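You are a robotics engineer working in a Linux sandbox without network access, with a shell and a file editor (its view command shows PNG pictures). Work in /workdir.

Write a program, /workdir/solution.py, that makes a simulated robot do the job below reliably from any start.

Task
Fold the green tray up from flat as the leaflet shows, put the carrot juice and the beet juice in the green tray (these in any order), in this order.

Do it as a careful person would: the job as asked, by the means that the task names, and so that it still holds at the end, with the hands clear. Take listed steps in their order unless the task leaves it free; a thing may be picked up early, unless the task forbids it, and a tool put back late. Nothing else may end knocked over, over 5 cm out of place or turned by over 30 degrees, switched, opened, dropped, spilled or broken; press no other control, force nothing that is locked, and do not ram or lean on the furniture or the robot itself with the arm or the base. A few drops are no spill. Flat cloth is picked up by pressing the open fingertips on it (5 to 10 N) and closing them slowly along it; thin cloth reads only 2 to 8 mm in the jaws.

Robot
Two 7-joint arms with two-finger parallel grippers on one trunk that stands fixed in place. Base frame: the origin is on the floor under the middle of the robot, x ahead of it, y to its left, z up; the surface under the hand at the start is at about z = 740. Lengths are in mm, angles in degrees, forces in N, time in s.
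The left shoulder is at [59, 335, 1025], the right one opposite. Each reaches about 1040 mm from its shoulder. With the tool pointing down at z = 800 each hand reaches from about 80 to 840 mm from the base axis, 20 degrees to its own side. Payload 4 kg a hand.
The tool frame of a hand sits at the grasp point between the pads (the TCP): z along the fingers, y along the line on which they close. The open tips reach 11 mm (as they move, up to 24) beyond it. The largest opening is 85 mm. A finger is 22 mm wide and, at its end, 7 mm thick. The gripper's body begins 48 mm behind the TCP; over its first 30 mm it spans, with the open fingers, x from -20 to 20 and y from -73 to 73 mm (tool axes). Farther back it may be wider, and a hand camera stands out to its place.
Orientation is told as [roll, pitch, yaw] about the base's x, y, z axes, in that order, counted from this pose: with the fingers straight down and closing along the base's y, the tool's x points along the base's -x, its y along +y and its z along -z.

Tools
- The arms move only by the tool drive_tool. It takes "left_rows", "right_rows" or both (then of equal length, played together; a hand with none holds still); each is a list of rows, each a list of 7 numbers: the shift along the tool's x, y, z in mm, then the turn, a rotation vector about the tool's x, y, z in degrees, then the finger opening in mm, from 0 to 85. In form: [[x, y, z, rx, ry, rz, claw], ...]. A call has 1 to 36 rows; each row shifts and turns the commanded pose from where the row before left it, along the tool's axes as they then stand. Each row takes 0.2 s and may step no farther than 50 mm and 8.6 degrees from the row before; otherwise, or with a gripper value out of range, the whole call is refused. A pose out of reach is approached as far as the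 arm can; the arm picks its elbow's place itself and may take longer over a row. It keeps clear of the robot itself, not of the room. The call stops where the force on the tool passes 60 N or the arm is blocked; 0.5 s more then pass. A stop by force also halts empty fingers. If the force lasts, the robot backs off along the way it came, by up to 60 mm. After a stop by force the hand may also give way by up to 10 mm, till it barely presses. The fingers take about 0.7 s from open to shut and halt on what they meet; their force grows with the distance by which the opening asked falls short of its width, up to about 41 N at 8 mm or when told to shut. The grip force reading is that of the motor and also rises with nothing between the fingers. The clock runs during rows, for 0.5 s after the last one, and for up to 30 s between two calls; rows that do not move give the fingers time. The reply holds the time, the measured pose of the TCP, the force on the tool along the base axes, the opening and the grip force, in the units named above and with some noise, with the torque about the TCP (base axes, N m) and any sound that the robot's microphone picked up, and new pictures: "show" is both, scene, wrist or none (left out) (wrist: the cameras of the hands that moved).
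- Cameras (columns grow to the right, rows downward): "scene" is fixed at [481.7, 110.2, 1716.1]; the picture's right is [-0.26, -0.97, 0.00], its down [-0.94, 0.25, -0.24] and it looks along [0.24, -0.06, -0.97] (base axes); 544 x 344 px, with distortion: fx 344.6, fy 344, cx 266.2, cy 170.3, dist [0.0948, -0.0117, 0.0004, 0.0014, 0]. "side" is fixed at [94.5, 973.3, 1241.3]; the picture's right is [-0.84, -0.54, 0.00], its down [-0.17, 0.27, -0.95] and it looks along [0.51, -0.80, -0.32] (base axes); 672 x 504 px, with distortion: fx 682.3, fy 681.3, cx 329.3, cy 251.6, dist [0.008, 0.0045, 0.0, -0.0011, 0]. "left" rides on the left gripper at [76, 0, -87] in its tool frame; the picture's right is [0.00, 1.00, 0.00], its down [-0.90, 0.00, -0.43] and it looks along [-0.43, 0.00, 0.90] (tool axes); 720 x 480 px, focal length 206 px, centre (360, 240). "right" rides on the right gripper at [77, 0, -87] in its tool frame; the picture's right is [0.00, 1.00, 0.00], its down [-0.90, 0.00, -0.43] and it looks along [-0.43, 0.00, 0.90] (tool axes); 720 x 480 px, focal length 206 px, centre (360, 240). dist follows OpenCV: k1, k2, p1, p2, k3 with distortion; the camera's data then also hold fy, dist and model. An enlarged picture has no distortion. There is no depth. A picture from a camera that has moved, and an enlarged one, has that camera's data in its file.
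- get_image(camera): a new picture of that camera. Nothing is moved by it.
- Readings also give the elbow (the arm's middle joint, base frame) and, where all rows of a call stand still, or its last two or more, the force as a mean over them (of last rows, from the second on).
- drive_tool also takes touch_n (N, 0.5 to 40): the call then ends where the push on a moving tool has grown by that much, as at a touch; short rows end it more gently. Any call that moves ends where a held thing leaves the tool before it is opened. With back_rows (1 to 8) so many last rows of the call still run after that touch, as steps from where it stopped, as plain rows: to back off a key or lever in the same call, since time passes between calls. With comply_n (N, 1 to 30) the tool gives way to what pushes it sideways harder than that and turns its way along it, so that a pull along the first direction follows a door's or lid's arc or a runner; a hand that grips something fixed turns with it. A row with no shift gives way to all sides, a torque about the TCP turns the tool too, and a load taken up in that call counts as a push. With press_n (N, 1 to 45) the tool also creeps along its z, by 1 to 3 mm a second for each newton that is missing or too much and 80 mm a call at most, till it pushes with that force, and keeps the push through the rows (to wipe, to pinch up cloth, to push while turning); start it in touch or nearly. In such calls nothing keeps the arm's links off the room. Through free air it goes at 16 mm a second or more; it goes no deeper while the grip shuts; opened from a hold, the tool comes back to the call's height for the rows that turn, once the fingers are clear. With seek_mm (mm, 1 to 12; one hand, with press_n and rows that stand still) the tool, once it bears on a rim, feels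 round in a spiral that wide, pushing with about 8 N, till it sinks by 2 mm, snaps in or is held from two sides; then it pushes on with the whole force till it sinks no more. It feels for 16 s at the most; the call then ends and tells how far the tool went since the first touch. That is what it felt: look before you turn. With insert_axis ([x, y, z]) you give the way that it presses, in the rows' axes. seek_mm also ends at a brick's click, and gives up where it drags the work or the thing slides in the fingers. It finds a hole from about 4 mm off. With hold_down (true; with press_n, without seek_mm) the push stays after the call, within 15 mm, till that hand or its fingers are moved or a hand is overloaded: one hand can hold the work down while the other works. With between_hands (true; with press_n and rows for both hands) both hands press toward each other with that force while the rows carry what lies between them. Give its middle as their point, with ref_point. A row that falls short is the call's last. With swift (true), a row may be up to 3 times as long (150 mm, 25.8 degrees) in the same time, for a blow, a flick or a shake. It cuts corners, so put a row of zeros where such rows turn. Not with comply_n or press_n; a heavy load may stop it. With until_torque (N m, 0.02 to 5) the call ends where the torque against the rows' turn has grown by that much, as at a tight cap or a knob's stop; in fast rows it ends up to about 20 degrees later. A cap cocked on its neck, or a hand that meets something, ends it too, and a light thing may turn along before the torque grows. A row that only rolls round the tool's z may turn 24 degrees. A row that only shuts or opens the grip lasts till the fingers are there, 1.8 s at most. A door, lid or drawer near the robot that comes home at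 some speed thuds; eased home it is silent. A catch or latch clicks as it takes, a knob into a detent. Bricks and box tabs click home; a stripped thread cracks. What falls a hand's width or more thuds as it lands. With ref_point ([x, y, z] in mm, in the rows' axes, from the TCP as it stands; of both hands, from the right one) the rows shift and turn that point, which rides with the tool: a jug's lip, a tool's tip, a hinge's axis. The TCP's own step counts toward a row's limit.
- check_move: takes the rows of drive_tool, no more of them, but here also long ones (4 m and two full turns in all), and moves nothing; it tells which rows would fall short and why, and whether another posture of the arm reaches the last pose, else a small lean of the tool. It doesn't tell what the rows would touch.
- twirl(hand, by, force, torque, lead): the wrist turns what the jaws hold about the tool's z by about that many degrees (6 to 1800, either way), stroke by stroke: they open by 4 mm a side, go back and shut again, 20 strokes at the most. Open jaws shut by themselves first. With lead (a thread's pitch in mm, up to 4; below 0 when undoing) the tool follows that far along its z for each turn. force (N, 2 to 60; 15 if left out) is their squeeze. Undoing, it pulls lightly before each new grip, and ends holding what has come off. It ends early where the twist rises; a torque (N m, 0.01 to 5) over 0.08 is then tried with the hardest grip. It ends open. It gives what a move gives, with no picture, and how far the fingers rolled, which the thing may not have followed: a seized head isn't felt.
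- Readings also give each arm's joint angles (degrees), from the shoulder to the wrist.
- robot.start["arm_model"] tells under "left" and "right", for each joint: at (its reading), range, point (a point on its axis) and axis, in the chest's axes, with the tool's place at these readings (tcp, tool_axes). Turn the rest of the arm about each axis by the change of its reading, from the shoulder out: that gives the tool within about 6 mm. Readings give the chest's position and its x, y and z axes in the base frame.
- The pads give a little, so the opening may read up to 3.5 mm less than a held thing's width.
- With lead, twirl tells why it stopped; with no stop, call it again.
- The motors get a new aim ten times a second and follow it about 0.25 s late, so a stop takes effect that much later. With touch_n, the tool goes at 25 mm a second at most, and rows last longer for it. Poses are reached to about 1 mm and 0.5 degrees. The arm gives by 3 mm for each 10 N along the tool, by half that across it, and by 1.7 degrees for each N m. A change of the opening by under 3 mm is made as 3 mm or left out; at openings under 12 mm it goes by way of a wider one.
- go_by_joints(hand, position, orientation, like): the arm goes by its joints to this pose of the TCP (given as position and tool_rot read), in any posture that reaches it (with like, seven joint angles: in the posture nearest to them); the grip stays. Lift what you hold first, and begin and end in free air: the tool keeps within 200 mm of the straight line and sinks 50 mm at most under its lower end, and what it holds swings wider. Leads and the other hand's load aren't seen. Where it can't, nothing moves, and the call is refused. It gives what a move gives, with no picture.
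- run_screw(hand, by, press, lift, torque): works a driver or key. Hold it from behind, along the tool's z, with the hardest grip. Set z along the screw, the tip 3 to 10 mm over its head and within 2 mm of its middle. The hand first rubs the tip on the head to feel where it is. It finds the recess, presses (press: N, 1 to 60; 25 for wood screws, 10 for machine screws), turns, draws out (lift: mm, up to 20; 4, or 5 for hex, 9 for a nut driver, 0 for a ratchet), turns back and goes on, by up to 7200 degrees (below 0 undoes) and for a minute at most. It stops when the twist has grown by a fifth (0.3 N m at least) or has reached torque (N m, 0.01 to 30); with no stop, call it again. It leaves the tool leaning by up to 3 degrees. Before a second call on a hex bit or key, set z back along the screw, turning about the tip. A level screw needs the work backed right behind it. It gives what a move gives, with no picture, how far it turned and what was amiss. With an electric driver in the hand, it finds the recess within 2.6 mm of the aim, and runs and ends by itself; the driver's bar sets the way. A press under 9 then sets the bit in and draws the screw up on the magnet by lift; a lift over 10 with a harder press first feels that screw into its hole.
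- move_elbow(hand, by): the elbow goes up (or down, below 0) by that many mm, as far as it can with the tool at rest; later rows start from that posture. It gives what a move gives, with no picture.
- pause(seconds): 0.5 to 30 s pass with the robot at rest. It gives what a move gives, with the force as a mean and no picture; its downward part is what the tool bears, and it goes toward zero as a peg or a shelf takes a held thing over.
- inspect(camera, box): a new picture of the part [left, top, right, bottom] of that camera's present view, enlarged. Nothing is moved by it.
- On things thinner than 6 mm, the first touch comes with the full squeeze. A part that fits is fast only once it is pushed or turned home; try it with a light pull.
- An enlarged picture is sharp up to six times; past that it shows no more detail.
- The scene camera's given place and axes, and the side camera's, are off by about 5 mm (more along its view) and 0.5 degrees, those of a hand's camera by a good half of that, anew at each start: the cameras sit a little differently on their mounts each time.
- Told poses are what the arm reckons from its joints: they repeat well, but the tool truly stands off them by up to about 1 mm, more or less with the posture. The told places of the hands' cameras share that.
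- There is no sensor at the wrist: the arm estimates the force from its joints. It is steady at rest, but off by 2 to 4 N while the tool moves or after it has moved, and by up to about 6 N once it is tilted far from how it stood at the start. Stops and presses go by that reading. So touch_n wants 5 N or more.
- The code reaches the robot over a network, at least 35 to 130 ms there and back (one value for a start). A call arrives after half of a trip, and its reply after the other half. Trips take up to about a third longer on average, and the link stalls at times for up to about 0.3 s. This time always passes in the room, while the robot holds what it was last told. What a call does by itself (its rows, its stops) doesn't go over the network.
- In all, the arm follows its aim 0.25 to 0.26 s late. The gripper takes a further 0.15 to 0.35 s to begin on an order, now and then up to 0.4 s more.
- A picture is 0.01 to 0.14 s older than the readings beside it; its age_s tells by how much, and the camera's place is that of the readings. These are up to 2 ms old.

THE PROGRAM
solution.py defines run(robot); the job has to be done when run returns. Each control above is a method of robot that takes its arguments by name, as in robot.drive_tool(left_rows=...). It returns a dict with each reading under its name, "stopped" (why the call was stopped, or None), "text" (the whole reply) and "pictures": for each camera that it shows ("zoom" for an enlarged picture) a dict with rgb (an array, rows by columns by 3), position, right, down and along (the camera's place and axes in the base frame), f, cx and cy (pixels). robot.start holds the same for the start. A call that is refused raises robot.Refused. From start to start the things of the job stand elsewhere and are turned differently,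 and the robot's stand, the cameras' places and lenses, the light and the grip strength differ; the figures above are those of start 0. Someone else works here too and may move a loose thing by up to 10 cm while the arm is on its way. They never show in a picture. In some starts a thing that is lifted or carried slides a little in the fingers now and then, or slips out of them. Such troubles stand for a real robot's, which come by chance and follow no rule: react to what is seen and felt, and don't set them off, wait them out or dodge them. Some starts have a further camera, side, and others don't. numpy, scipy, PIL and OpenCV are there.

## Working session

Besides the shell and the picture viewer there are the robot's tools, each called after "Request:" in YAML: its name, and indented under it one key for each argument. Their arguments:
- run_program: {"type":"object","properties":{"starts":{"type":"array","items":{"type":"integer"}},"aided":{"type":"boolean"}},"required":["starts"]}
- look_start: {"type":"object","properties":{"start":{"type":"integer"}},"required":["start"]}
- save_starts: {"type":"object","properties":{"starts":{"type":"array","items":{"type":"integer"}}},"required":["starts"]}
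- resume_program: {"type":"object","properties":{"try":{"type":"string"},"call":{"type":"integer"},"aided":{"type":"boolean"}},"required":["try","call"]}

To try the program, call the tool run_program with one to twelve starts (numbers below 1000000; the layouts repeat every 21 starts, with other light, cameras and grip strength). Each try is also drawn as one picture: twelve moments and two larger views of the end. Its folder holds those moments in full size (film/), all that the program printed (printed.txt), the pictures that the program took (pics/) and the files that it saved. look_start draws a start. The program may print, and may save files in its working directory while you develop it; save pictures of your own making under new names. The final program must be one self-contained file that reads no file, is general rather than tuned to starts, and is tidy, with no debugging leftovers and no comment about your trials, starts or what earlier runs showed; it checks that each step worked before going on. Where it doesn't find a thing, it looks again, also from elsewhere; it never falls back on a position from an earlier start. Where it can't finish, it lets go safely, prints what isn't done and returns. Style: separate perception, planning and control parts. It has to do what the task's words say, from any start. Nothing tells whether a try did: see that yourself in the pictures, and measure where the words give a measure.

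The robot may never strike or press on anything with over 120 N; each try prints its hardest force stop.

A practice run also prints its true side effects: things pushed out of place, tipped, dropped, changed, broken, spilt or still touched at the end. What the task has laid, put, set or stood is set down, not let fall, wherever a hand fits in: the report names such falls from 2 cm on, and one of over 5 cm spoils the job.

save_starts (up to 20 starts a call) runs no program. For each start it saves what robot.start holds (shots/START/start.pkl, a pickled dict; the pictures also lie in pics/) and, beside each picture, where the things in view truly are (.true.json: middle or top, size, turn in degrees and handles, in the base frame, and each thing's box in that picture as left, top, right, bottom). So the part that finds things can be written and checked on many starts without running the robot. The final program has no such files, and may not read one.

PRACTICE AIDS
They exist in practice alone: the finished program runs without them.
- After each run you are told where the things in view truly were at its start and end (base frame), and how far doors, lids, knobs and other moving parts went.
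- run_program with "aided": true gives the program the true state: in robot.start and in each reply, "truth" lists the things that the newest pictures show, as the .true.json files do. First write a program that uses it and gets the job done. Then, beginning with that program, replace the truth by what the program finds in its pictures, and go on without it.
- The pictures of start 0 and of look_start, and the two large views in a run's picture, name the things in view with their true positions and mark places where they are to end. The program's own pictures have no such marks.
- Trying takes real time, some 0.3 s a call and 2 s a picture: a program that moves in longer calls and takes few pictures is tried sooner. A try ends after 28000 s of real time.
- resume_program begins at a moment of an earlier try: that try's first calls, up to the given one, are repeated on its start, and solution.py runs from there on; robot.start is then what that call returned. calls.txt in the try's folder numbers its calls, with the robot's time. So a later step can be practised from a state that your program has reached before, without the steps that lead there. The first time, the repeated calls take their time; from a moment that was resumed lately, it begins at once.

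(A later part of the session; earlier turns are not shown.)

```bash
cd /workdir; cut -c1-170 runs/046_start45/log.txt
```

```text
[4|561]  bottle carrot True [791.5 191.6 806.3]  like 0.65 [-2.5 -2.4] 0
[4|561]  bottle beet True [857.1  26.4 806.3]  like 0.76 [-2.9 -0.6] 0
[4|561]  tray 0.92 [556.5  77.6 -90.6] err[ 1.5 -0.4 -0.6] FW=88/91 BW=88/89 LFE=90/90 LBE=90/90 LOW=90/90 LWT=87/88 LIW=92/91 RFE=90/90 RBE=90/90 ROW=90/90 RWT=87/88 RIW
[9|575] pick beet Grasp(hand='left', angle=np.float64(180.0), lean=np.float64(45.0), camera=1)
[19|595]  grip 49.5 29.9
[23|607] toppled
[27|618]  bottle beet True [808.5 -42.3 766.3] LYING like 0.83 [-2.5  2.7] 90
[27|618] pick carrot Grasp(hand='left', angle=np.float64(105.0), lean=np.float64(45.0), camera=1)
[37|634]  grip 49.2 28.5
[41|638]  bottle carrot False [556.5 124.5 884.3]  like 0.00 [ 1.5 -1.5] 0
[43|638]  held [ 0.3  0.8 -1.1] 0 49.2
[45|644]  feel True 1.0 [1.4, -0.2, -0.6]
[47|647]  placed [-47.    0.    1.6]
[51|653]  bottle carrot True [555.4 124.8 807.9]  like 0.43 [ 2.4 -2.2] 0
[51|653]  tray 0.79 [556.8  77.4 -90.1] err[ 2.8 -0.6 -0.1]
[51|653] pick beet Grasp(hand='right', angle=np.float64(0.0), lean=np.float64(60.0), camera=np.float64(1.0))
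[61|676]  grip 49.5 26.8
[63|681]   TEXT right hand out of reach, approached as far as the arm can: row 5 (row 5: joint 4 at its end (1 is at the shoulder); short by 9.0 mm and 6.0 degrees)
[65|681]  bottle beet False [556.7  30.4 966.3]  like -0.00 [-215.3   62.4] 80
[67|681]  held [15.1 15.6 18.5] 80 49.5
[68|683]   TEXT right hand out of reach, approached as far as the arm can: row 2 (row 2: joint 4 at its end (1 is at the shoulder); short by 9.0 mm and 6.0 degrees)
[69|686]   TEXT right hand out of reach, approached as far as the arm can: row 6 (row 6: joint 4, 7 at its end (1 is at the shoulder); short by 6.0 mm and 3.0 degrees)
[69|686]  feel False 133.9 [-0.4, -0.9, -1.6]
[72|700]  feel True 0.6 [0.2, 0.5, -1.4]
[74|703] PRINT Could not put the juice in the tray yet: something is in the way under it.
[78|718]  bottle beet True [811.1 -41.2 766.3] LYING like 0.83 [-0.9  0.8] 90
[78|718]  tray 0.79 [556.8  77.4 -90. ] err[ 2.8 -0.6 -0. ]
[78|718] pick beet Grasp(hand='right', angle=np.float64(0.0), lean=np.float64(60.0), camera=np.float64(1.0))
[88|742]  grip 49.2 25.0
[90|748]   TEXT right hand out of reach, approached as far as the arm can: row 5 (row 5: joint 4 at its end (1 is at the shoulder); short by 4.0 mm and 3.0 degrees)
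[92|748]  bottle beet False [556.8  30.4 966.3]  like -0.00 [-212.2   59.4] 78
[94|748]  held [16.9 16.  19. ] 78 49.2
[95|750]   TEXT right hand out of reach, approached as far as the arm can: row 2 (row 2: joint 4 at its end (1 is at the shoulder); short by 9.0 mm and 6.0 degrees)
[96|751]   TEXT right hand out of reach, approached as far as the arm can: row 4 (row 4: joint 4, 7 at its end (1 is at the shoulder); short by 4.0 mm and 2.0 degrees)
[96|751]  feel False 139.9 [0.3, 0.9, -0.3]
[99|765]  feel True -0.5 [-0.7, 0.0, -2.2]
[101|768] PRINT Could not put the juice in the tray yet: something is in the way under it.
[105|783]  bottle beet True [813.  -42.  766.3] LYING like 0.83 [-1.  0.] 90
[105|783]  tray 0.78 [556.8  77.8 -90. ] err[ 2.8 -0.2  0. ]
[105|783] pick beet Grasp(hand='right', angle=np.float64(0.0), lean=np.float64(60.0), camera=np.float64(1.0))
[115|806]  grip 49.2 25.6
[117|812]   TEXT right hand out of reach, approached as far as the arm can: row 5 (row 5: joint 4 at its end (1 is at the shoulder); short by 9.0 mm and 6.0 degrees)
[119|812]  bottle beet False [556.8  30.8 966.3]  like -0.00 [-218.2   60.8] 80
[121|812]  held [16.1 15.4 19.1] 80 49.2
[122|814]   TEXT right hand out of reach, approached as far as the arm can: row 2 (row 2: joint 4 at its end (1 is at the shoulder); short by 9.0 mm and 6.0 degrees)
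[123|817]   TEXT right hand out of reach, approached as far as the arm can: row 5 (row 5: joint 4, 7 at its end (1 is at the shoulder); short by 6.0 mm and 3.0 degrees)
[123|817]  feel False 138.4 [0.0, 0.2, -1.9]
[126|831]  feel True 0.0 [-0.3, 1.4, -2.8]
[128|835] PRINT Could not put the juice in the tray yet: something is in the way under it.
[132|850]  bottle beet True [813.  -38.2 766.3] LYING like 0.83 [-3.   1.8] 90
[132|850]  tray 0.79 [556.6  77.5 -89.8] err[ 2.6 -0.5  0.2]
[132|850] pick beet Grasp(hand='right', angle=np.float64(0.0), lean=np.float64(60.0), camera=np.float64(1.0))
[142|874]  grip 49.2 25.8
[144|880]   TEXT right hand out of reach, approached as far as the arm can: row 5 (row 5: joint 4 at its end (1 is at the shoulder); short by 9.0 mm and 6.0 degrees)
[146|880]  bottle beet False [556.8  30.5 966.3]  like -0.00 [-219.2   59.5] 80
[148|880]  held [15.7 16.6 17.6] 80 49.2
[149|882]   TEXT right hand out of reach, approached as far as the arm can: row 2 (row 2: joint 4 at its end (1 is at the shoulder); short by 9.0 mm and 6.0 degrees)
[150|884]   TEXT right hand out of reach, approached as far as the arm can: row 5 (row 5: joint 4, 7 at its end (1 is at the shoulder); short by 6.0 mm and 3.0 degrees)
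[150|884]  feel False 137.4 [-0.8, 1.5, -2.9]
[153|899]  feel True 0.2 [-0.8, 0.2, -2.7]
[155|902] PRINT Could not put the juice in the tray yet: something is in the way under it.
[159|917]  bottle beet True [814.9 -36.  766.3] LYING like 0.83 [-2.1  1. ] 90
[159|917]  tray 0.79 [556.6  77.5 -90. ] err[ 2.6 -0.5 -0. ]
[159|917] pick beet Grasp(hand='right', angle=np.float64(0.0), lean=np.float64(60.0), camera=np.float64(1.0))
[169|939] PRINT Could not put the juice in the tray yet: it is not where it was.
[173|955]  tray 0.78 [556.8  77.8 -89.6] err[ 2.8 -0.2  0.4]
[173|955] pick beet Grasp(hand='right', angle=np.float64(0.0), lean=np.float64(60.0), camera=np.float64(1.0))
[183|976] PRINT Could not put the juice in the tray yet: it is not where it was.
[187|992]  tray 0.79 [556.7  77.6 -90.1] err[ 2.7 -0.4 -0.1]
[187|992] pick beet Grasp(hand='right', angle=np.float64(0.0), lean=np.float64(60.0), camera=np.float64(1.0))
[197|1013] PRINT Could not put the juice in the tray yet: it is not where it was.
[201|1028]  tray 0.78 [556.9  77.6 -90. ] err[ 2.9 -0.4  0. ]
[201|1028] pick beet Grasp(hand='right', angle=np.float64(0.0), lean=np.float64(60.0), camera=np.float64(1.0))
[211|1050] PRINT Could not put the juice in the tray yet: it is not where it was.
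[215|1065]  tray 0.79 [556.9  77.3 -89.9] err[ 2.9 -0.7  0.1]
[215|1065] pick beet Grasp(hand='right', angle=np.float64(0.0), lean=np.float64(60.0), camera=np.float64(1.0))
[225|1086] PRINT Could not put the juice in the tray yet: it is not where it was.
[228|1102] PRINT Not done: put the beet juice in the tray.
[229|1102] end [556.9  77.3 -89.9] err[ 2.9 -0.7  0.1] FW=88/91 BW=88/89 LFE=90/90 LBE=90/90 LOW=90/90 LWT=87/88 LIW=92/91 RFE=90/90 RBE=90/90 ROW=90/90 RWT=87/88 RIW=92/
```

```bash
cd /workdir; ls; wc -l src/*.py; cat dev/build.sh; cat dev/e_top.py
```

```text
dev
m.png
m_lay0.png
m_lay1.png
m_scene0.png
m_scene1.png
pics
runs
shots
solution.py
src
start0
  122 src/00_head.py
  251 src/10_models.py
  133 src/20_view.py
  172 src/21_tray.py
   77 src/22_table.py
   99 src/23_bottle.py
  107 src/24_eyes.py
  276 src/30_steps.py
  149 src/31_room.py
   68 src/32_bottles.py
  133 src/40_arms.py
  319 src/50_job.py
 1906 total
#!/bin/bash
# build.sh [final] : concatenates src (and the development wrapper) into solution.py
cd /workdir
python3 - "$@" <<'P'
import glob,sys
s='\n'.join(open(f).read() for f in sorted(glob.glob('src/*.py')))
if sys.argv[1:2]!=['final']: s+=open('dev/dbg.py').read()+'\n'+'\n'.join(sys.argv[1:])+'\n'
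open('solution.py','w').write(s); compile(s,'solution.py','exec')
P
def EDIT(s):
    a=s.arms; e=s.eyes; s.clear_hands(); j='beet'; b=e.bottles[j]
    g=choose_grasp(b,e.tray,e.obstacles(but=j))[1]; s.pick_up(j,g); p=a.aim[g.hand]
    rim=b.foot-24*V; R=turn(U,28)
    a.follow(g.hand,[Pose(rim+R@(p.point-rim)+2*Z,R@p.axes,p.opening)],8,4); a.set_opening(g.hand,85); a.follow(g.hand,[a.aim[g.hand].drawn_back(120)],20)
    a.robot.pause(seconds=6); LOG('toppled')
```

```bash
cd /workdir; cat src/00_head.py src/10_models.py
```

```text
"""Folds the green tray up from its flat blank and stands both juice bottles in it.

One hand presses the tray's floor on the table while the other folds: long walls, ears, then
each end rolled over the ears until its tabs catch.  Every step is checked in the pictures
against a model of the folded card and is repeated where it did not take.

Lengths are in mm, angles in degrees, forces in N.  The tray's own frame has u along its
length towards the robot's right, v across it away from the robot, and z up from the table.
"""
import re
from collections import namedtuple
from functools import partial
from itertools import product

import cv2
import numpy as np
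from scipy.spatial.transform import Rotation

HANDS = ("left", "right")
U, V, Z = np.eye(3)


class GiveUp(Exception):
    """The job cannot be finished."""


class Setback(Exception):
    """A step did not go as planned and has to be begun again."""


# ======================================================================== geometry

def sin(degrees):
    return np.sin(np.radians(degrees))


def cos(degrees):
    return np.cos(np.radians(degrees))


def dot(a, b):
    return (a * b).sum(-1)


def unit(v):
    return v / np.maximum(np.linalg.norm(v, axis=-1, keepdims=True), 1e-9)


def heading(degrees):
    return np.array([cos(degrees), sin(degrees), 0.0])


def azimuth(v):
    return np.degrees(np.arctan2(v[..., 1], v[..., 0]))


def angle_between(a, b):
    return np.degrees(np.arccos(np.clip(dot(a, b), -1, 1)))


def angle_about(a, b, axis):
    return np.degrees(np.arctan2(dot(np.cross(a, b), axis), dot(a, b)))


def turn(axis, degrees):
    """Rotation matrix, or a stack of them for an array of angles."""
    return Rotation.from_rotvec(np.multiply.outer(np.radians(degrees), unit(axis))).as_matrix()


def grid(*axes):
    return np.stack(np.meshgrid(*axes, indexing="ij"), -1).reshape(-1, len(axes)).astype(float)


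def along_outline(polygon, spacing):
    """Evenly spread points on a closed polygon and the direction of the side each lies on."""
    points, directions = [], []
    for a, b in zip(polygon, np.roll(polygon, -1, 0)):
        count = int(round(np.linalg.norm(b - a) / spacing))
        points += [a + (b - a) * (i + 0.5) / count for i in range(count)]
        directions += [unit(b - a)] * count
    return np.reshape(points, (-1, 3)), np.reshape(directions, (-1, 3))


def tool_axes(camera_side, lean_towards=U, lean=0.0):
    """Tool axes with the fingers down, the camera on the given side and the wrist leant over."""
    upright = np.column_stack([camera_side, np.cross(-Z, camera_side), -Z])
    return turn(np.cross(Z, lean_towards), lean) @ upright


FINGERS_DOWN = tool_axes(-U)


def axes_from_reading(roll_pitch_yaw):
    return Rotation.from_euler("xyz", roll_pitch_yaw, degrees=True).as_matrix() @ FINGERS_DOWN


def reading_from_axes(axes):
    return Rotation.from_matrix(axes @ FINGERS_DOWN.T).as_euler("xyz", degrees=True)


class Pose(namedtuple("Pose", "point axes opening")):
    def shifted(self, by):
        return self._replace(point=self.point + by)

    def drawn_back(self, by):
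        return self.shifted(-by * self.axes[:, 2])

    def opened(self, opening):
        return self._replace(opening=opening)

    def at_least(self, height):
        return self.shifted(max(height - self.point[2], 0) * Z)

    def gap(self, other):
        """Distance and angle to another pose."""
        turned = Rotation.from_matrix(self.axes.T @ other.axes).magnitude()
        return np.linalg.norm(other.point - self.point), np.degrees(turned)

    def towards(self, other, share):
        turned = Rotation.from_rotvec(share * Rotation.from_matrix(self.axes.T @ other.axes).as_rotvec())
        return Pose(self.point + share * (other.point - self.point), self.axes @ turned.as_matrix(), other.opening)


# ======================================================================== models

CARD = 1.6                      # thickness of the card
HALF_LENGTH, HALF_WIDTH = 90.5, 55.7
WALL = 51.5                     # height of a long wall
EAR_CREASE = 88.3
END_PANELS = {"outer": 51.9, "top": 4.5, "inner": 50.1}     # lengths of an end's walls and the strip between them
END_FLAP = sum(END_PANELS.values())
LOCKED_END = (89.5, 87.0, 92.0)     # the angles of their creases once the tabs are in the slots

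Panel = namedtuple("Panel", "parent crease outward outline")


def blank_panels():
    """The panels of the flat blank, parents first, keyed by kind and side."""
    def shape(su, sv, corners):
        return np.array([[su * u, sv * v, 0.0] for u, v in corners])

    def both_halves(corners):
        return corners + [(u, -v) for u, v in reversed(corners)]

    floor = both_halves([(-HALF_LENGTH, HALF_WIDTH), (HALF_LENGTH, HALF_WIDTH)])
    panels = {"floor": Panel(None, None, None, shape(1, 1, floor))}
    wall = [(-EAR_CREASE, HALF_WIDTH), (-EAR_CREASE, 107.2), (EAR_CREASE, 107.2), (EAR_CREASE, HALF_WIDTH)]
    ear = [(EAR_CREASE, 58.3), (EAR_CREASE, 106), (113, 104.5), (139.4, 90.5), (139.4, 62.3), (135.4, 58.3)]
    for sv in (-1, 1):
        panels["wall", sv] = Panel("floor", sv * HALF_WIDTH * V, sv * V, shape(1, sv, wall))
        for su in (-1, 1):
            panels["ear", su, sv] = Panel(("wall", sv), su * EAR_CREASE * U, su * U, shape(su, sv, ear))
    end = {"outer": [(HALF_LENGTH, 56.5), (142.4, 56.5)],
           "top": [(142.4, 54.5), (146.9, 54.5)],
           "inner": [(146.9, 53.3), (HALF_LENGTH + END_FLAP, 50.5)]}
    for su in (-1, 1):
        parent = "floor"
        for kind, corners in end.items():
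            panels[kind, su] = Panel(parent, su * corners[0][0] * U, su * U, shape(su, 1, both_halves(corners)))
            parent = (kind, su)
    return panels


PANELS = blank_panels()
CREASES = [key for key in PANELS if key != "floor"]


def end_shape(end, outer, top, inner):
    return {("outer", end): outer, ("top", end): top, ("inner", end): inner}


def locked_shape(end):
    return end_shape(end, *LOCKED_END) | {("ear", end, side): 90.0 for side in (-1, 1)}


class Tray:
    """Where the tray lies, how far each crease is folded and which ends have been pressed home."""

    def __init__(self, level, values):
        self.level = level
        self.values = dict.fromkeys(CREASES, 0.0) | {("seated", -1): False, ("seated", 1): False} | values

    def __getitem__(self, key):
        return self.values[key]

    def changed(self, values):
        return Tray(self.level, self.values | values)

    @property
    def place(self):
        return np.array([self["x"], self["y"], self["yaw"]])

    @property
    def origin(self):
        return np.array([self["x"], self["y"], self.level])

    @property
    def axes(self):
        return turn(Z, self["yaw"])

    def locked(self, end):
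        return self["outer", end] > 80 and self["top", end] + self["inner", end] > 150

    def settled_creases(self):
        """The angles that the locked ends leave no doubt about."""
        ends = [end for end in (-1, 1) if self.locked(end)]
        walls = {("wall", side): 88.0 for side in (-1, 1)} if len(ends) == 2 else {}
        return walls | {key: angle for end in ends for key, angle in locked_shape(end).items()}

    def local(self, points):
        return (points - self.origin) @ self.axes

    def to_base(self, pose):
        return Pose(self.origin + self.axes @ pose.point, self.axes @ pose.axes, pose.opening)

    def panel_frames(self):
        """For each panel the rotation and shift that take its flat outline to the base frame."""
        frames = {"floor": (self.axes, self.origin + CARD / 2 * Z)}
        for key in CREASES:
            panel = PANELS[key]
            axes, shift = frames[panel.parent]
            folded = axes @ turn(np.cross(panel.outward, Z), self[key])
            frames[key] = (folded, shift + (axes - folded) @ panel.crease)
        return frames

    def outlines(self):
        return [PANELS[key].outline @ axes.T + shift for key, (axes, shift) in self.panel_frames().items()]

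    def rim(self, spacing=25.0):
        """Points round all panels, in the tray's frame."""
        points = np.vstack([np.vstack([o, along_outline(o, spacing)[0]]) for o in self.outlines()])
        return self.local(points)

    def distance(self, points):
        """Distance to the walls of the finished tray."""
        u, v, z = np.moveaxis(np.abs(self.local(points)), -1, 0)
        aside = np.abs(np.maximum(u - (HALF_LENGTH - 2), v - HALF_WIDTH)) - 3
        return np.hypot(aside.clip(0), (z - WALL - CARD).clip(0))

    def holds(self, bottle):
        u, v, _ = np.abs(self.local(bottle.foot))
        return bottle.upright and u < HALF_LENGTH - 20 and v < HALF_WIDTH - 18


JUICES = ("carrot", "beet")
BOTTLE_RADIUS, BOTTLE_HEIGHT = 26.0, 132.0
BOTTLE_PARTS = {"body": ((0, 24.5), (3, 26), (84, 26)),        # rings as height and radius
                "shoulder": ((84, 26), (93, 26), (116, 16)),
                "cap": ((118, 18.5), (132, 18.5))}


class Bottle(namedtuple("Bottle", "foot axis")):
    @classmethod
    def standing(cls, level, x, y):
        return cls(np.array([x, y, level]), Z)

    @classmethod
    def lying(cls, level, x, y, direction):
        axis = heading(direction)
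        return cls(np.array([x, y, level + BOTTLE_RADIUS]) - axis * BOTTLE_HEIGHT / 2, axis)

    @property
    def upright(self):
        return self.axis[2] > 0.7

    @property
    def middle(self):
        return self.foot + self.axis * BOTTLE_HEIGHT / 2

    def sides(self, angles):
        """Directions square to the axis; for a lying bottle, angle 0 is straight up."""
        return turn(self.axis, angles) @ unit(np.cross(self.axis, np.cross(U if self.upright else Z, self.axis)))

    def surfaces(self):
        """Points on each part."""
        ring = self.sides(np.arange(0, 360, 20))
        return {part: np.vstack([self.foot + height * self.axis + radius * ring for height, radius in rings])
                for part, rings in BOTTLE_PARTS.items()}

    def distance(self, points):
        along = (points - self.middle) @ self.axis
        radial = np.linalg.norm(points - self.middle - along[..., None] * self.axis, axis=-1) - BOTTLE_RADIUS
        axial = np.abs(along) - BOTTLE_HEIGHT / 2
        return np.hypot(radial.clip(0), axial.clip(0)) + np.maximum(radial, axial).clip(None, 0)


PAD_HALF_WIDTH, PAD_THICKNESS = 11.0, 7.0


def finger_reach(opening):
    """How far the fingertips stand beyond the tool's centre: the fingers swing on links."""
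    link, shut = 57.15, sin(-6)
    return 24 - link * (np.sqrt(1 - shut ** 2) - np.sqrt(1 - (shut + opening / 2 / link) ** 2))


def tips_at(point, axes, opening):
    """The pose that puts the middle between the fingertips at a point."""
    return Pose(point - finger_reach(opening) * axes[:, 2], axes, opening)


def camera_point(pose):
    return pose.point + pose.axes @ [76, 0, -87]


def hand_spheres(pose):
    """Centres and radii of spheres that cover fingers, camera and wrist."""
    tip, half = finger_reach(pose.opening), pose.opening / 2
    spheres = [(0, 0, -70, 28), (0, 0, -108, 42), (0, 0, -155, 48), (0, 0, -205, 48), (0, 0, -255, 48),
               (0, 0, -305, 52), (84, 0, -98, 27), (55, 0, -114, 13)]
    for side in (-1, 1):
        spheres += [(0, side * (half + 3), tip - 9, 11), (0, side * (half + 4), tip - 28, 12),
                    (0, side * (0.85 * half + 20), tip - 54, 17), (0, side * (46 + 0.22 * half), -60, 20),
                    (62, side * 20, -168, 31)]
    spheres = np.array(spheres, float)
    return pose.point[..., None, :] + spheres[:, :3] @ np.swapaxes(pose.axes, -1, -2), spheres[:, 3]


SHOULDER = np.array([60.0, 333.0, 1025.0])      # of the left arm; the right one is its mirror image
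UPPER_ARM, FOREARM, WRIST_TO_TOOL = 421.0, 314.0, 309.5
JOINT_LIMITS = np.array([175, 126, 175, 145, 175, 117, 175.0])
MIRROR = {"left": np.ones(3), "right": np.array([1.0, -1.0, 1.0])}


def arm_posture(hand, pose, swivel):
    """Joint angles for a pose with the elbow swung outwards by swivel, and the reach to spare."""
    mirror = MIRROR[hand]
    y, z = pose.axes[..., 1] * mirror * mirror[1], pose.axes[..., 2] * mirror
    wrist = pose.point * mirror - WRIST_TO_TOOL * z - SHOULDER
    distance = np.linalg.norm(wrist, axis=-1, keepdims=True)
    line, length = wrist / distance, np.minimum(distance, UPPER_ARM + FOREARM - 0.5)
    ahead = (UPPER_ARM ** 2 - FOREARM ** 2 + length ** 2) / (2 * length)
    up = unit(Z - line * line[..., 2:])
    aside = np.sqrt(np.maximum(UPPER_ARM ** 2 - ahead ** 2, 0))
    elbow = ahead * line + aside * (cos(swivel) * up + sin(swivel) * np.cross(up, line))
    upper, fore = unit(elbow), unit(length * line - elbow)
    axis2, axis4, axis6 = unit(np.cross(Z, upper)), unit(np.cross(upper, fore)), unit(np.cross(fore, z))
    joints = [-azimuth(upper), angle_between(upper, Z), angle_about(axis2, axis4, upper), angle_between(upper, fore),
              angle_about(axis4, axis6, fore), angle_between(fore, z), angle_about(axis6, -y, z)]
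    return np.stack(joints, -1), UPPER_ARM + FOREARM - distance[..., 0]


def other_hand(hand):
    return HANDS[hand == "left"]


def parking_pose(hand, opening=0.0):
    """Where an idle hand waits, out of the other's way and of the scene camera's view."""
    return Pose([410, 330, 1020] * MIRROR[hand], tool_axes(heading(-135) * MIRROR[hand]), opening)


def distance_to_parked(hand, points):
    """Distance to a column round a parked hand and its wrist."""
    x, y, z = np.moveaxis(points - parking_pose(hand).point, -1, 0)
    return np.sqrt(x ** 2 + y ** 2 + (z - 85).clip(None, 0) ** 2) - 120


def measured_pose(reading, hand):
    return Pose(np.array(reading[hand + "_position"], float), axes_from_reading(reading[hand + "_tool_rot"]),
                float(np.clip(reading[hand + "_opening"], 0, 85)))


def robot_spheres(reading):
    """Spheres that cover both arms as they stand in a reading."""
    centres, radii = [], []
    for hand in HANDS:
        pose = measured_pose(reading, hand)
        elbow, wrist = np.array(reading[hand + "_elbow"]), pose.point - WRIST_TO_TOOL * pose.axes[:, 2]
        arm = np.vstack([np.linspace(wrist, elbow, 8), np.linspace(elbow, SHOULDER * MIRROR[hand], 9)])
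        spheres, sizes = hand_spheres(pose)
        centres += [spheres, arm]
        radii += [sizes, np.full(len(arm), 68.0)]
    return np.vstack(centres), np.concatenate(radii)
```

```bash
cd /workdir; cat src/31_room.py src/32_bottles.py src/40_arms.py
```

```text
# ======================================================================== planning: reach and room
# A margin is the least of the mm of reach, degrees of joint travel and mm of room to spare.

AMPLE, ENOUGH = 14.0, 4.0
SWIVELS = (25.0, 12.0, 38.0)


def stacked(poses):
    return Pose(np.array([p.point for p in poses]), np.array([p.axes for p in poses]), max(p.opening for p in poses))


def placed(route, origins, axes):
    """A stacked route in the tray's frame as it lies in the base frame for each of many places."""
    return Pose(origins[:, None] + route.point @ axes.swapaxes(1, 2), axes[:, None] @ route.axes, route.opening)


def arm_margins(hand, route):
    """For each swivel of the elbow, the arm's margin along a stacked route."""
    margins = []
    for rank, swivel in enumerate(SWIVELS):
        joints, reach = arm_posture(hand, route, swivel)
        travel = (JOINT_LIMITS - np.abs(joints)).min(-1) - 6 - 2 * rank
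        wraps = np.ptp(joints[..., 6], axis=-1) > 200
        margins.append(np.minimum(np.minimum(travel, reach).min(-1) - 100 * wraps, 2 * AMPLE - rank))
    return np.array(margins)


def margin(hand, route, obstacles):
    centres, radii = hand_spheres(route)
    distances = [obstacle.distance(centres) for obstacle in obstacles] + [distance_to_parked(other_hand(hand), centres)]
    return np.minimum(arm_margins(hand, route).max(0), (np.min(distances, 0) - radii).min((-1, -2)))


def within_reach(hand, pose):
    """The pose, drawn level towards the shoulder if it lies too far out."""
    inwards = unit((SHOULDER * MIRROR[hand] - pose.point) * [1, 1, 0])
    for _ in range(40):
        if arm_posture(hand, pose, SWIVELS[0])[1] > AMPLE:
            break
        pose = pose._replace(point=pose.point + 5 * inwards)
    return pose


def outermost(poses):
    """Those poses of a route that lie farthest out, low and high, in eight directions."""
    points = np.array([pose.point for pose in poses])
    directions = [heading(a) + rise * Z for a, rise in grid(np.arange(0, 360, 45), [-0.3, 0.3])]
    chosen = []
    for index in sorted({int((points @ direction).argmax()) for direction in directions}):
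        if all(np.linalg.norm(points[index] - points[other]) > 12 for other in chosen):
            chosen.append(index)
    return [poses[index] for index in chosen]


def work_poses(step, stance):
    """The poses of a step's first go."""
    return [pose for stroke in step.strokes(stance, Tray(0.0, {}), 0) for pose in stroke.poses]


def slide_grips():
    """Open fingers that press on the floor's middle."""
    return [Grip(hand, tips_at(np.zeros(3), tool_axes(camera), 85), 4) for camera in (-V, V) for hand in HANDS]


class Sites:
    """Many places for the tray at once, rated for the work that is to be done there."""

    def __init__(self, places, table, obstacles):
        self.places, self.table, self.obstacles = places, table, obstacles
        self.origins = np.column_stack([places[:, :2], np.full(len(places), table.level)])
        self.axes = turn(Z, places[:, 2])

    def only(self, keep):
        return Sites(self.places[keep], self.table, self.obstacles)

    def points(self, points):
        return self.origins[:, None] + np.asarray(points) @ self.axes.swapaxes(1, 2)

    def hand_margin(self, hand, poses):
        return margin(hand, placed(stacked(poses), self.origins, self.axes), self.obstacles)

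    def card_room(self, tray):
        rim = self.points(tray.rim(20.0))
        return np.min([obstacle.distance(rim).min(-1) for obstacle in self.obstacles], 0)

    def footing(self):
        return self.table.inside(self.points(PANELS["floor"].outline)).min(-1)

    def stance_margin(self, step, stance):
        poses = work_poses(step, stance)
        margins = [self.hand_margin(stance.hand, outermost(poses)),
                   self.hand_margin(stance.holder.hand, [stance.holder.pose])]
        scraping = [p.point + side * (p.opening + PAD_THICKNESS) / 2 * p.axes[:, 1] for p in poses for side in (-1, 1)
                    if p.point[2] < finger_reach(p.opening) and np.hypot(*p.point[:2]) > 90]
        if scraping:        # the pads must not catch on the table's edge
            inside = self.table.inside(self.points(scraping))
            margins.append(np.maximum(inside.min(-1) + 8, -inside.max(-1) - PAD_HALF_WIDTH - 2))
        return np.min(margins, 0)

    def stance_margins(self, step):
        """One row for each of the step's stances; earlier ones are slightly preferred."""
        return np.array([np.minimum(self.stance_margin(step, stance), AMPLE) - 0.3 * rank
                         for rank, stance in enumerate(step.stances())])


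def site_of(tray, table, obstacles):
    return Sites(tray.place[None], table, obstacles)


def choose_stance(step, site, attempt=0):
    """The best stance and its margin; after every second failed attempt, the next best that has enough."""
    margins = site.stance_margins(step)[:, 0]
    chosen = np.argsort(-margins)[attempt // 2 % max((margins > ENOUGH).sum(), 1)]
    return list(step.stances())[chosen], margins[chosen]


def choose_slide(steps, tray, table, obstacles):
    """Where to slide the tray for the next steps and with which grip; None to leave it.

    A place is rated by the margin of the next step; what later steps lack there, which would
    call for a further slide, and the length of the slide count against it.
    """
    here = site_of(tray, table, obstacles)
    shifts = grid(np.arange(-180, 181, 12), np.arange(-180, 181, 12), np.arange(-30, 31, 5))
    shifts = shifts[np.abs(shifts[:, 2]) <= np.hypot(*shifts[:, :2].T) / 5]    # it turns only while it slides
    sites = Sites(tray.place + shifts, table, obstacles)
    sites = sites.only((np.abs(sites.places[:, 2] + 90) < 65) & (np.hypot(*shifts[:, :2].T) < 190)
                       & (np.abs(sites.places[:, 1]) < 220) & (np.abs(sites.places[:, 0] - 540) < 150)
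                       & (sites.footing() > ENOUGH) | ~shifts.any(1))
    room = min(here.card_room(tray)[0] - 2, 10)
    for share in (1, 0.75, 0.5, 0.25, 0.1):
        way = Sites(tray.place + share * (sites.places - tray.place), table, obstacles)
        sites = sites.only(way.card_room(tray) > room)
    grips = slide_grips()
    slides = np.array([np.minimum(here.hand_margin(grip.hand, [grip.pose]), sites.hand_margin(grip.hand, [grip.pose]))
                       for grip in grips]).clip(None, AMPLE)
    moves = (sites.places - tray.place) * [1, 1, 2]
    moved = moves.any(1)
    rating = np.where(moved, np.minimum(slides.max(0), ENOUGH) - ENOUGH - 2 - np.linalg.norm(moves, axis=1) / 60, 0)
    rating += np.minimum(sites.footing(), AMPLE) / 4
    alive = np.ones(len(rating), bool)
    for order, step in enumerate(steps):
        margins = sites.only(alive).stance_margins(step).max(0)
        lack = AMPLE - margins + 2 * np.maximum(ENOUGH - margins, 0)
        rating[alive] -= lack if order == 0 else np.minimum(lack, 20) * 0.6 * 0.9 ** order
        alive &= rating > rating[alive].max() - 40
    best = np.flatnonzero(alive)[rating[alive].argmax()]
    return (sites.places[best], grips[slides[:, best].argmax()]) if moved[best] else None

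# ======================================================================== planning: the bottles

GRIP_HEIGHT = 90.0          # above the bottle's foot, just under its shoulder
APPROACH = 110.0            # the hand comes in along its fingers from this far back
GRIP_OPENING, RELEASE_OPENING = 2 * BOTTLE_RADIUS - 9, 72.0
HOPELESS = -30.0            # a grasp or a spot that is rated lower is not tried

Grasp = namedtuple("Grasp", "hand angle lean camera")   # the wrist leans from the bottle's axis towards a side


def grasp_pose(grasp, bottle, opening=85.0):
    side = bottle.sides(grasp.angle)
    fingers = -cos(grasp.lean) * bottle.axis - sin(grasp.lean) * side
    camera = grasp.camera * (sin(grasp.lean) * bottle.axis - cos(grasp.lean) * side)
    axes = np.column_stack([camera, np.cross(fingers, camera), fingers])
    return Pose(bottle.foot + GRIP_HEIGHT * bottle.axis, axes, opening)


def route_margin(hand, poses, obstacles, level):
    route = stacked(poses)
    centres, radii = hand_spheres(route)
    return min(margin(hand, route, obstacles), (centres[..., 2] - radii).min() - level + 5, AMPLE)


def choose_set_down(grasp, held, tray, obstacles):
    """The spot in the tray and the grasp's angle there, with their rating."""
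    choices = []
    for u, v in grid([-47, 47], [-14, 0, 14]):
        spot = Bottle(tray.origin + tray.axes @ [u, v, CARD], Z)
        room = min(b.distance(spot.middle) - BOTTLE_RADIUS if isinstance(b, Bottle) else AMPLE for b in obstacles)
        for angle in np.arange(0, 360, 20) if room > 3 else ():
            turned = grasp._replace(angle=angle)
            pose = grasp_pose(turned, spot, RELEASE_OPENING)
            route = [pose, pose.shifted(80 * Z), pose.drawn_back(60), pose.drawn_back(APPROACH)]
            spare = min(route_margin(grasp.hand, route, obstacles + [tray], tray.level), room)
            distance, swing = held.gap(pose)
            choices.append((spare - swing / 30 - distance / 200 - abs(v) / 14, turned, spot))
    return max(choices, key=lambda choice: choice[0], default=(-np.inf, None, None))


def choose_grasp(bottle, tray, obstacles):
    """The best grasp of a bottle from which it can also be stood in the tray, with its rating."""
    if bottle.upright:
        ways = [(angle, lean, 1) for angle, lean in grid(np.arange(0, 360, 15), [15, 30, 45, 58, 70])]
    else:
        ways = grid([-25, 0, 25], [45, 60, 75, 90], [1, -1])
    rated = []
    for grasp in (Grasp(hand, *way) for hand in HANDS for way in ways):
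        pose = grasp_pose(grasp, bottle)
        route = [pose, pose.shifted(80 * Z), pose.drawn_back(APPROACH / 2), pose.drawn_back(APPROACH)]
        comfort = arm_margins(grasp.hand, stacked(route)).max() / 10 - abs(grasp.lean - 42) / 10
        rated.append((route_margin(grasp.hand, route, obstacles + [tray], tray.level) + comfort, grasp))
    rated.sort(key=lambda pair: -pair[0])
    return max(((rating + choose_set_down(grasp, grasp_pose(grasp, bottle), tray, obstacles)[0] - AMPLE, grasp)
                for rating, grasp in rated[:12]), key=lambda pair: pair[0])


def carry_route(hand, start, end, level, obstacles):
    """The lowest level way from start to end that takes the hand and its bottle clear of things."""
    for height in (78, 115, 160):
        ends = [within_reach(hand, pose.at_least(level + GRIP_HEIGHT + height)) for pose in (start, end)]
        way = stacked([ends[0].towards(ends[1], share) for share in np.linspace(0, 1, 12)])
        load = way.point[:, None] - np.outer([GRIP_HEIGHT - BOTTLE_RADIUS, 0], Z)
        room = min(obstacle.distance(load).min() for obstacle in obstacles) - BOTTLE_RADIUS
        if min(room, margin(hand, way, obstacles)) > ENOUGH:
            break
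    return ends

# ======================================================================== control: the arms

MOST_ROWS = 36
CROSSING = 210.0            # height over the table at which the hands travel


def in_steps(start, poses, pace, swing):
    """The way through the poses, cut into steps no longer than pace and swing."""
    steps = []
    for pose in poses:
        distance, angle = start.gap(pose)
        count = max(int(np.ceil(max(distance / pace, angle / swing) - 1e-6)), 1)
        steps += [start.towards(pose, (i + 1) / count) for i in range(count)]
        start = pose
    return steps


def row_between(a, b):
    turned = Rotation.from_matrix(a.axes.T @ b.axes).as_rotvec(degrees=True)
    return [float(value) for value in (*a.axes.T @ (b.point - a.point), *turned, b.opening)]


class Arms:
    """Moves the hands through poses given in the base frame."""

    def __init__(self, robot):
        self.robot, self.reading = robot, robot.start
        self.aim = {hand: self.pose(hand) for hand in HANDS}
        self.level = STATED_LEVEL
        self.pressing = {}          # the pose that keeps a hand pressing on the tray's floor
        self.heard = ""

    def pose(self, hand):
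        return measured_pose(self.reading, hand)

    def upward_force(self, hand):
        return self.reading[hand + "_force"][2]

    def aim_where_it_is(self, hand):
        self.aim[hand] = self.pose(hand).opened(self.aim[hand].opening)

    def drive(self, hand, steps, **options):
        """One call; returns why it was stopped, if it was."""
        rows = [row_between(a, b) for a, b in zip([self.aim[hand]] + steps, steps)]
        self.reading = self.robot.drive_tool(**{hand + "_rows": rows}, **options)
        self.aim[hand] = steps[-1]
        self.heard += "".join(re.findall(r"heard:(.*)", self.reading["text"]))
        stopped = self.reading["stopped"]
        if "out of reach" in self.reading["text"]:
            self.aim_where_it_is(hand)
        if stopped:                 # a stop relaxes both hands
            for either in HANDS:
                self.aim_where_it_is(either)
            for holder, pose in self.pressing.items():
                if holder != hand:
                    self.drive(holder, in_steps(self.aim[holder], [pose], 5, 3)[:MOST_ROWS])
        return stopped

    def follow(self, hand, poses, pace=45.0, swing=8.0, laden=False, **options):
        """Drives through the poses; card that springs away from an unladen hand is no reason to stop."""
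        for _ in range(12):
            steps = in_steps(self.aim[hand], poses, pace, swing)
            stopped, done = self.drive(hand, steps[:MOST_ROWS], **options), MOST_ROWS
            if stopped and (laden or "left the tool" not in stopped):
                raise Setback(stopped)
            if stopped:
                row = re.search(r"row (\d+)", stopped)
                done = min(int(row[1]) if row else MOST_ROWS, len(steps) - 1)
            poses = steps[done:]
            if not poses:
                return
        raise Setback("the hand does not get on")

    def perform(self, hand, stroke):
        for _ in range(4):
            self.follow(hand, stroke.poses, stroke.pace)
            if self.pose(hand).opening <= stroke.until:
                break
        if self.upward_force(hand) > stroke.limit:
            raise Setback("the fingers bear on something")

    def feel(self, hand, pose, force):
        """Moves slowly towards a pose; True if the hand touched something on the way."""
        stopped = self.drive(hand, in_steps(self.aim[hand], [pose], 10, 3)[:MOST_ROWS], touch_n=force)
        return bool(stopped) and "left the tool" not in stopped

    def set_opening(self, hand, opening):
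        self.follow(hand, [self.aim[hand].opened(opening)] * 2)

    def rise(self, hand):
        self.pressing.pop(hand, None)
        if self.aim[hand].point[2] < self.level + CROSSING - 15:
            way = [self.aim[hand].at_least(self.level + height) for height in (110, 160, CROSSING)]
            self.follow(hand, way[:1] + [within_reach(hand, pose) for pose in way[1:]], 35)

    def travel(self, hand, pose, route=()):
        """Goes high over the table to above a pose, in a posture that suits the route from there on."""
        self.rise(hand)
        pose = within_reach(hand, pose.at_least(self.level + CROSSING))
        swivel = SWIVELS[arm_margins(hand, stacked([pose, *route])).argmax()]
        posture = arm_posture(hand, pose, swivel)[0]
        free = self.aim[hand].point[2] > self.level + CROSSING - 20      # a change of posture swings the hand about
        if free and np.abs(posture - self.reading[hand + "_joint angles"])[[2, 4, 6]].max() > 35:
            self.change_posture(hand, pose, posture)
        self.follow(hand, [pose] * 2)
        self.aim_where_it_is(hand)
        distance, angle = self.aim[hand].gap(pose)
        if distance > 20 or angle > 5:
            raise Setback("the hand fell short of its pose")

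    def change_posture(self, hand, pose, posture):
        try:
            self.reading = self.robot.go_by_joints(hand=hand, position=pose.point.tolist(), like=posture.tolist(),
                                                   orientation=reading_from_axes(pose.axes).tolist())
        except self.robot.Refused:
            return
        self.aim_where_it_is(hand)

    def park(self, hand):
        spot = parking_pose(hand, self.aim[hand].opening)
        if np.linalg.norm(self.aim[hand].point - spot.point) > 30:
            self.travel(hand, spot)

    def press(self, hand, pose, depth):
        """Comes down on the tray's floor and keeps pressing on it."""
        self.follow(hand, [pose.shifted(75 * Z)])
        if self.feel(hand, pose.shifted(10 * Z), 9):
            raise Setback("something is in the way of the floor")
        self.follow(hand, [pose.shifted(-depth * Z)] * 2, 4)
        self.pressing[hand] = self.aim[hand]
        if self.upward_force(hand) < 3:
            raise Setback("the floor was not felt")
```

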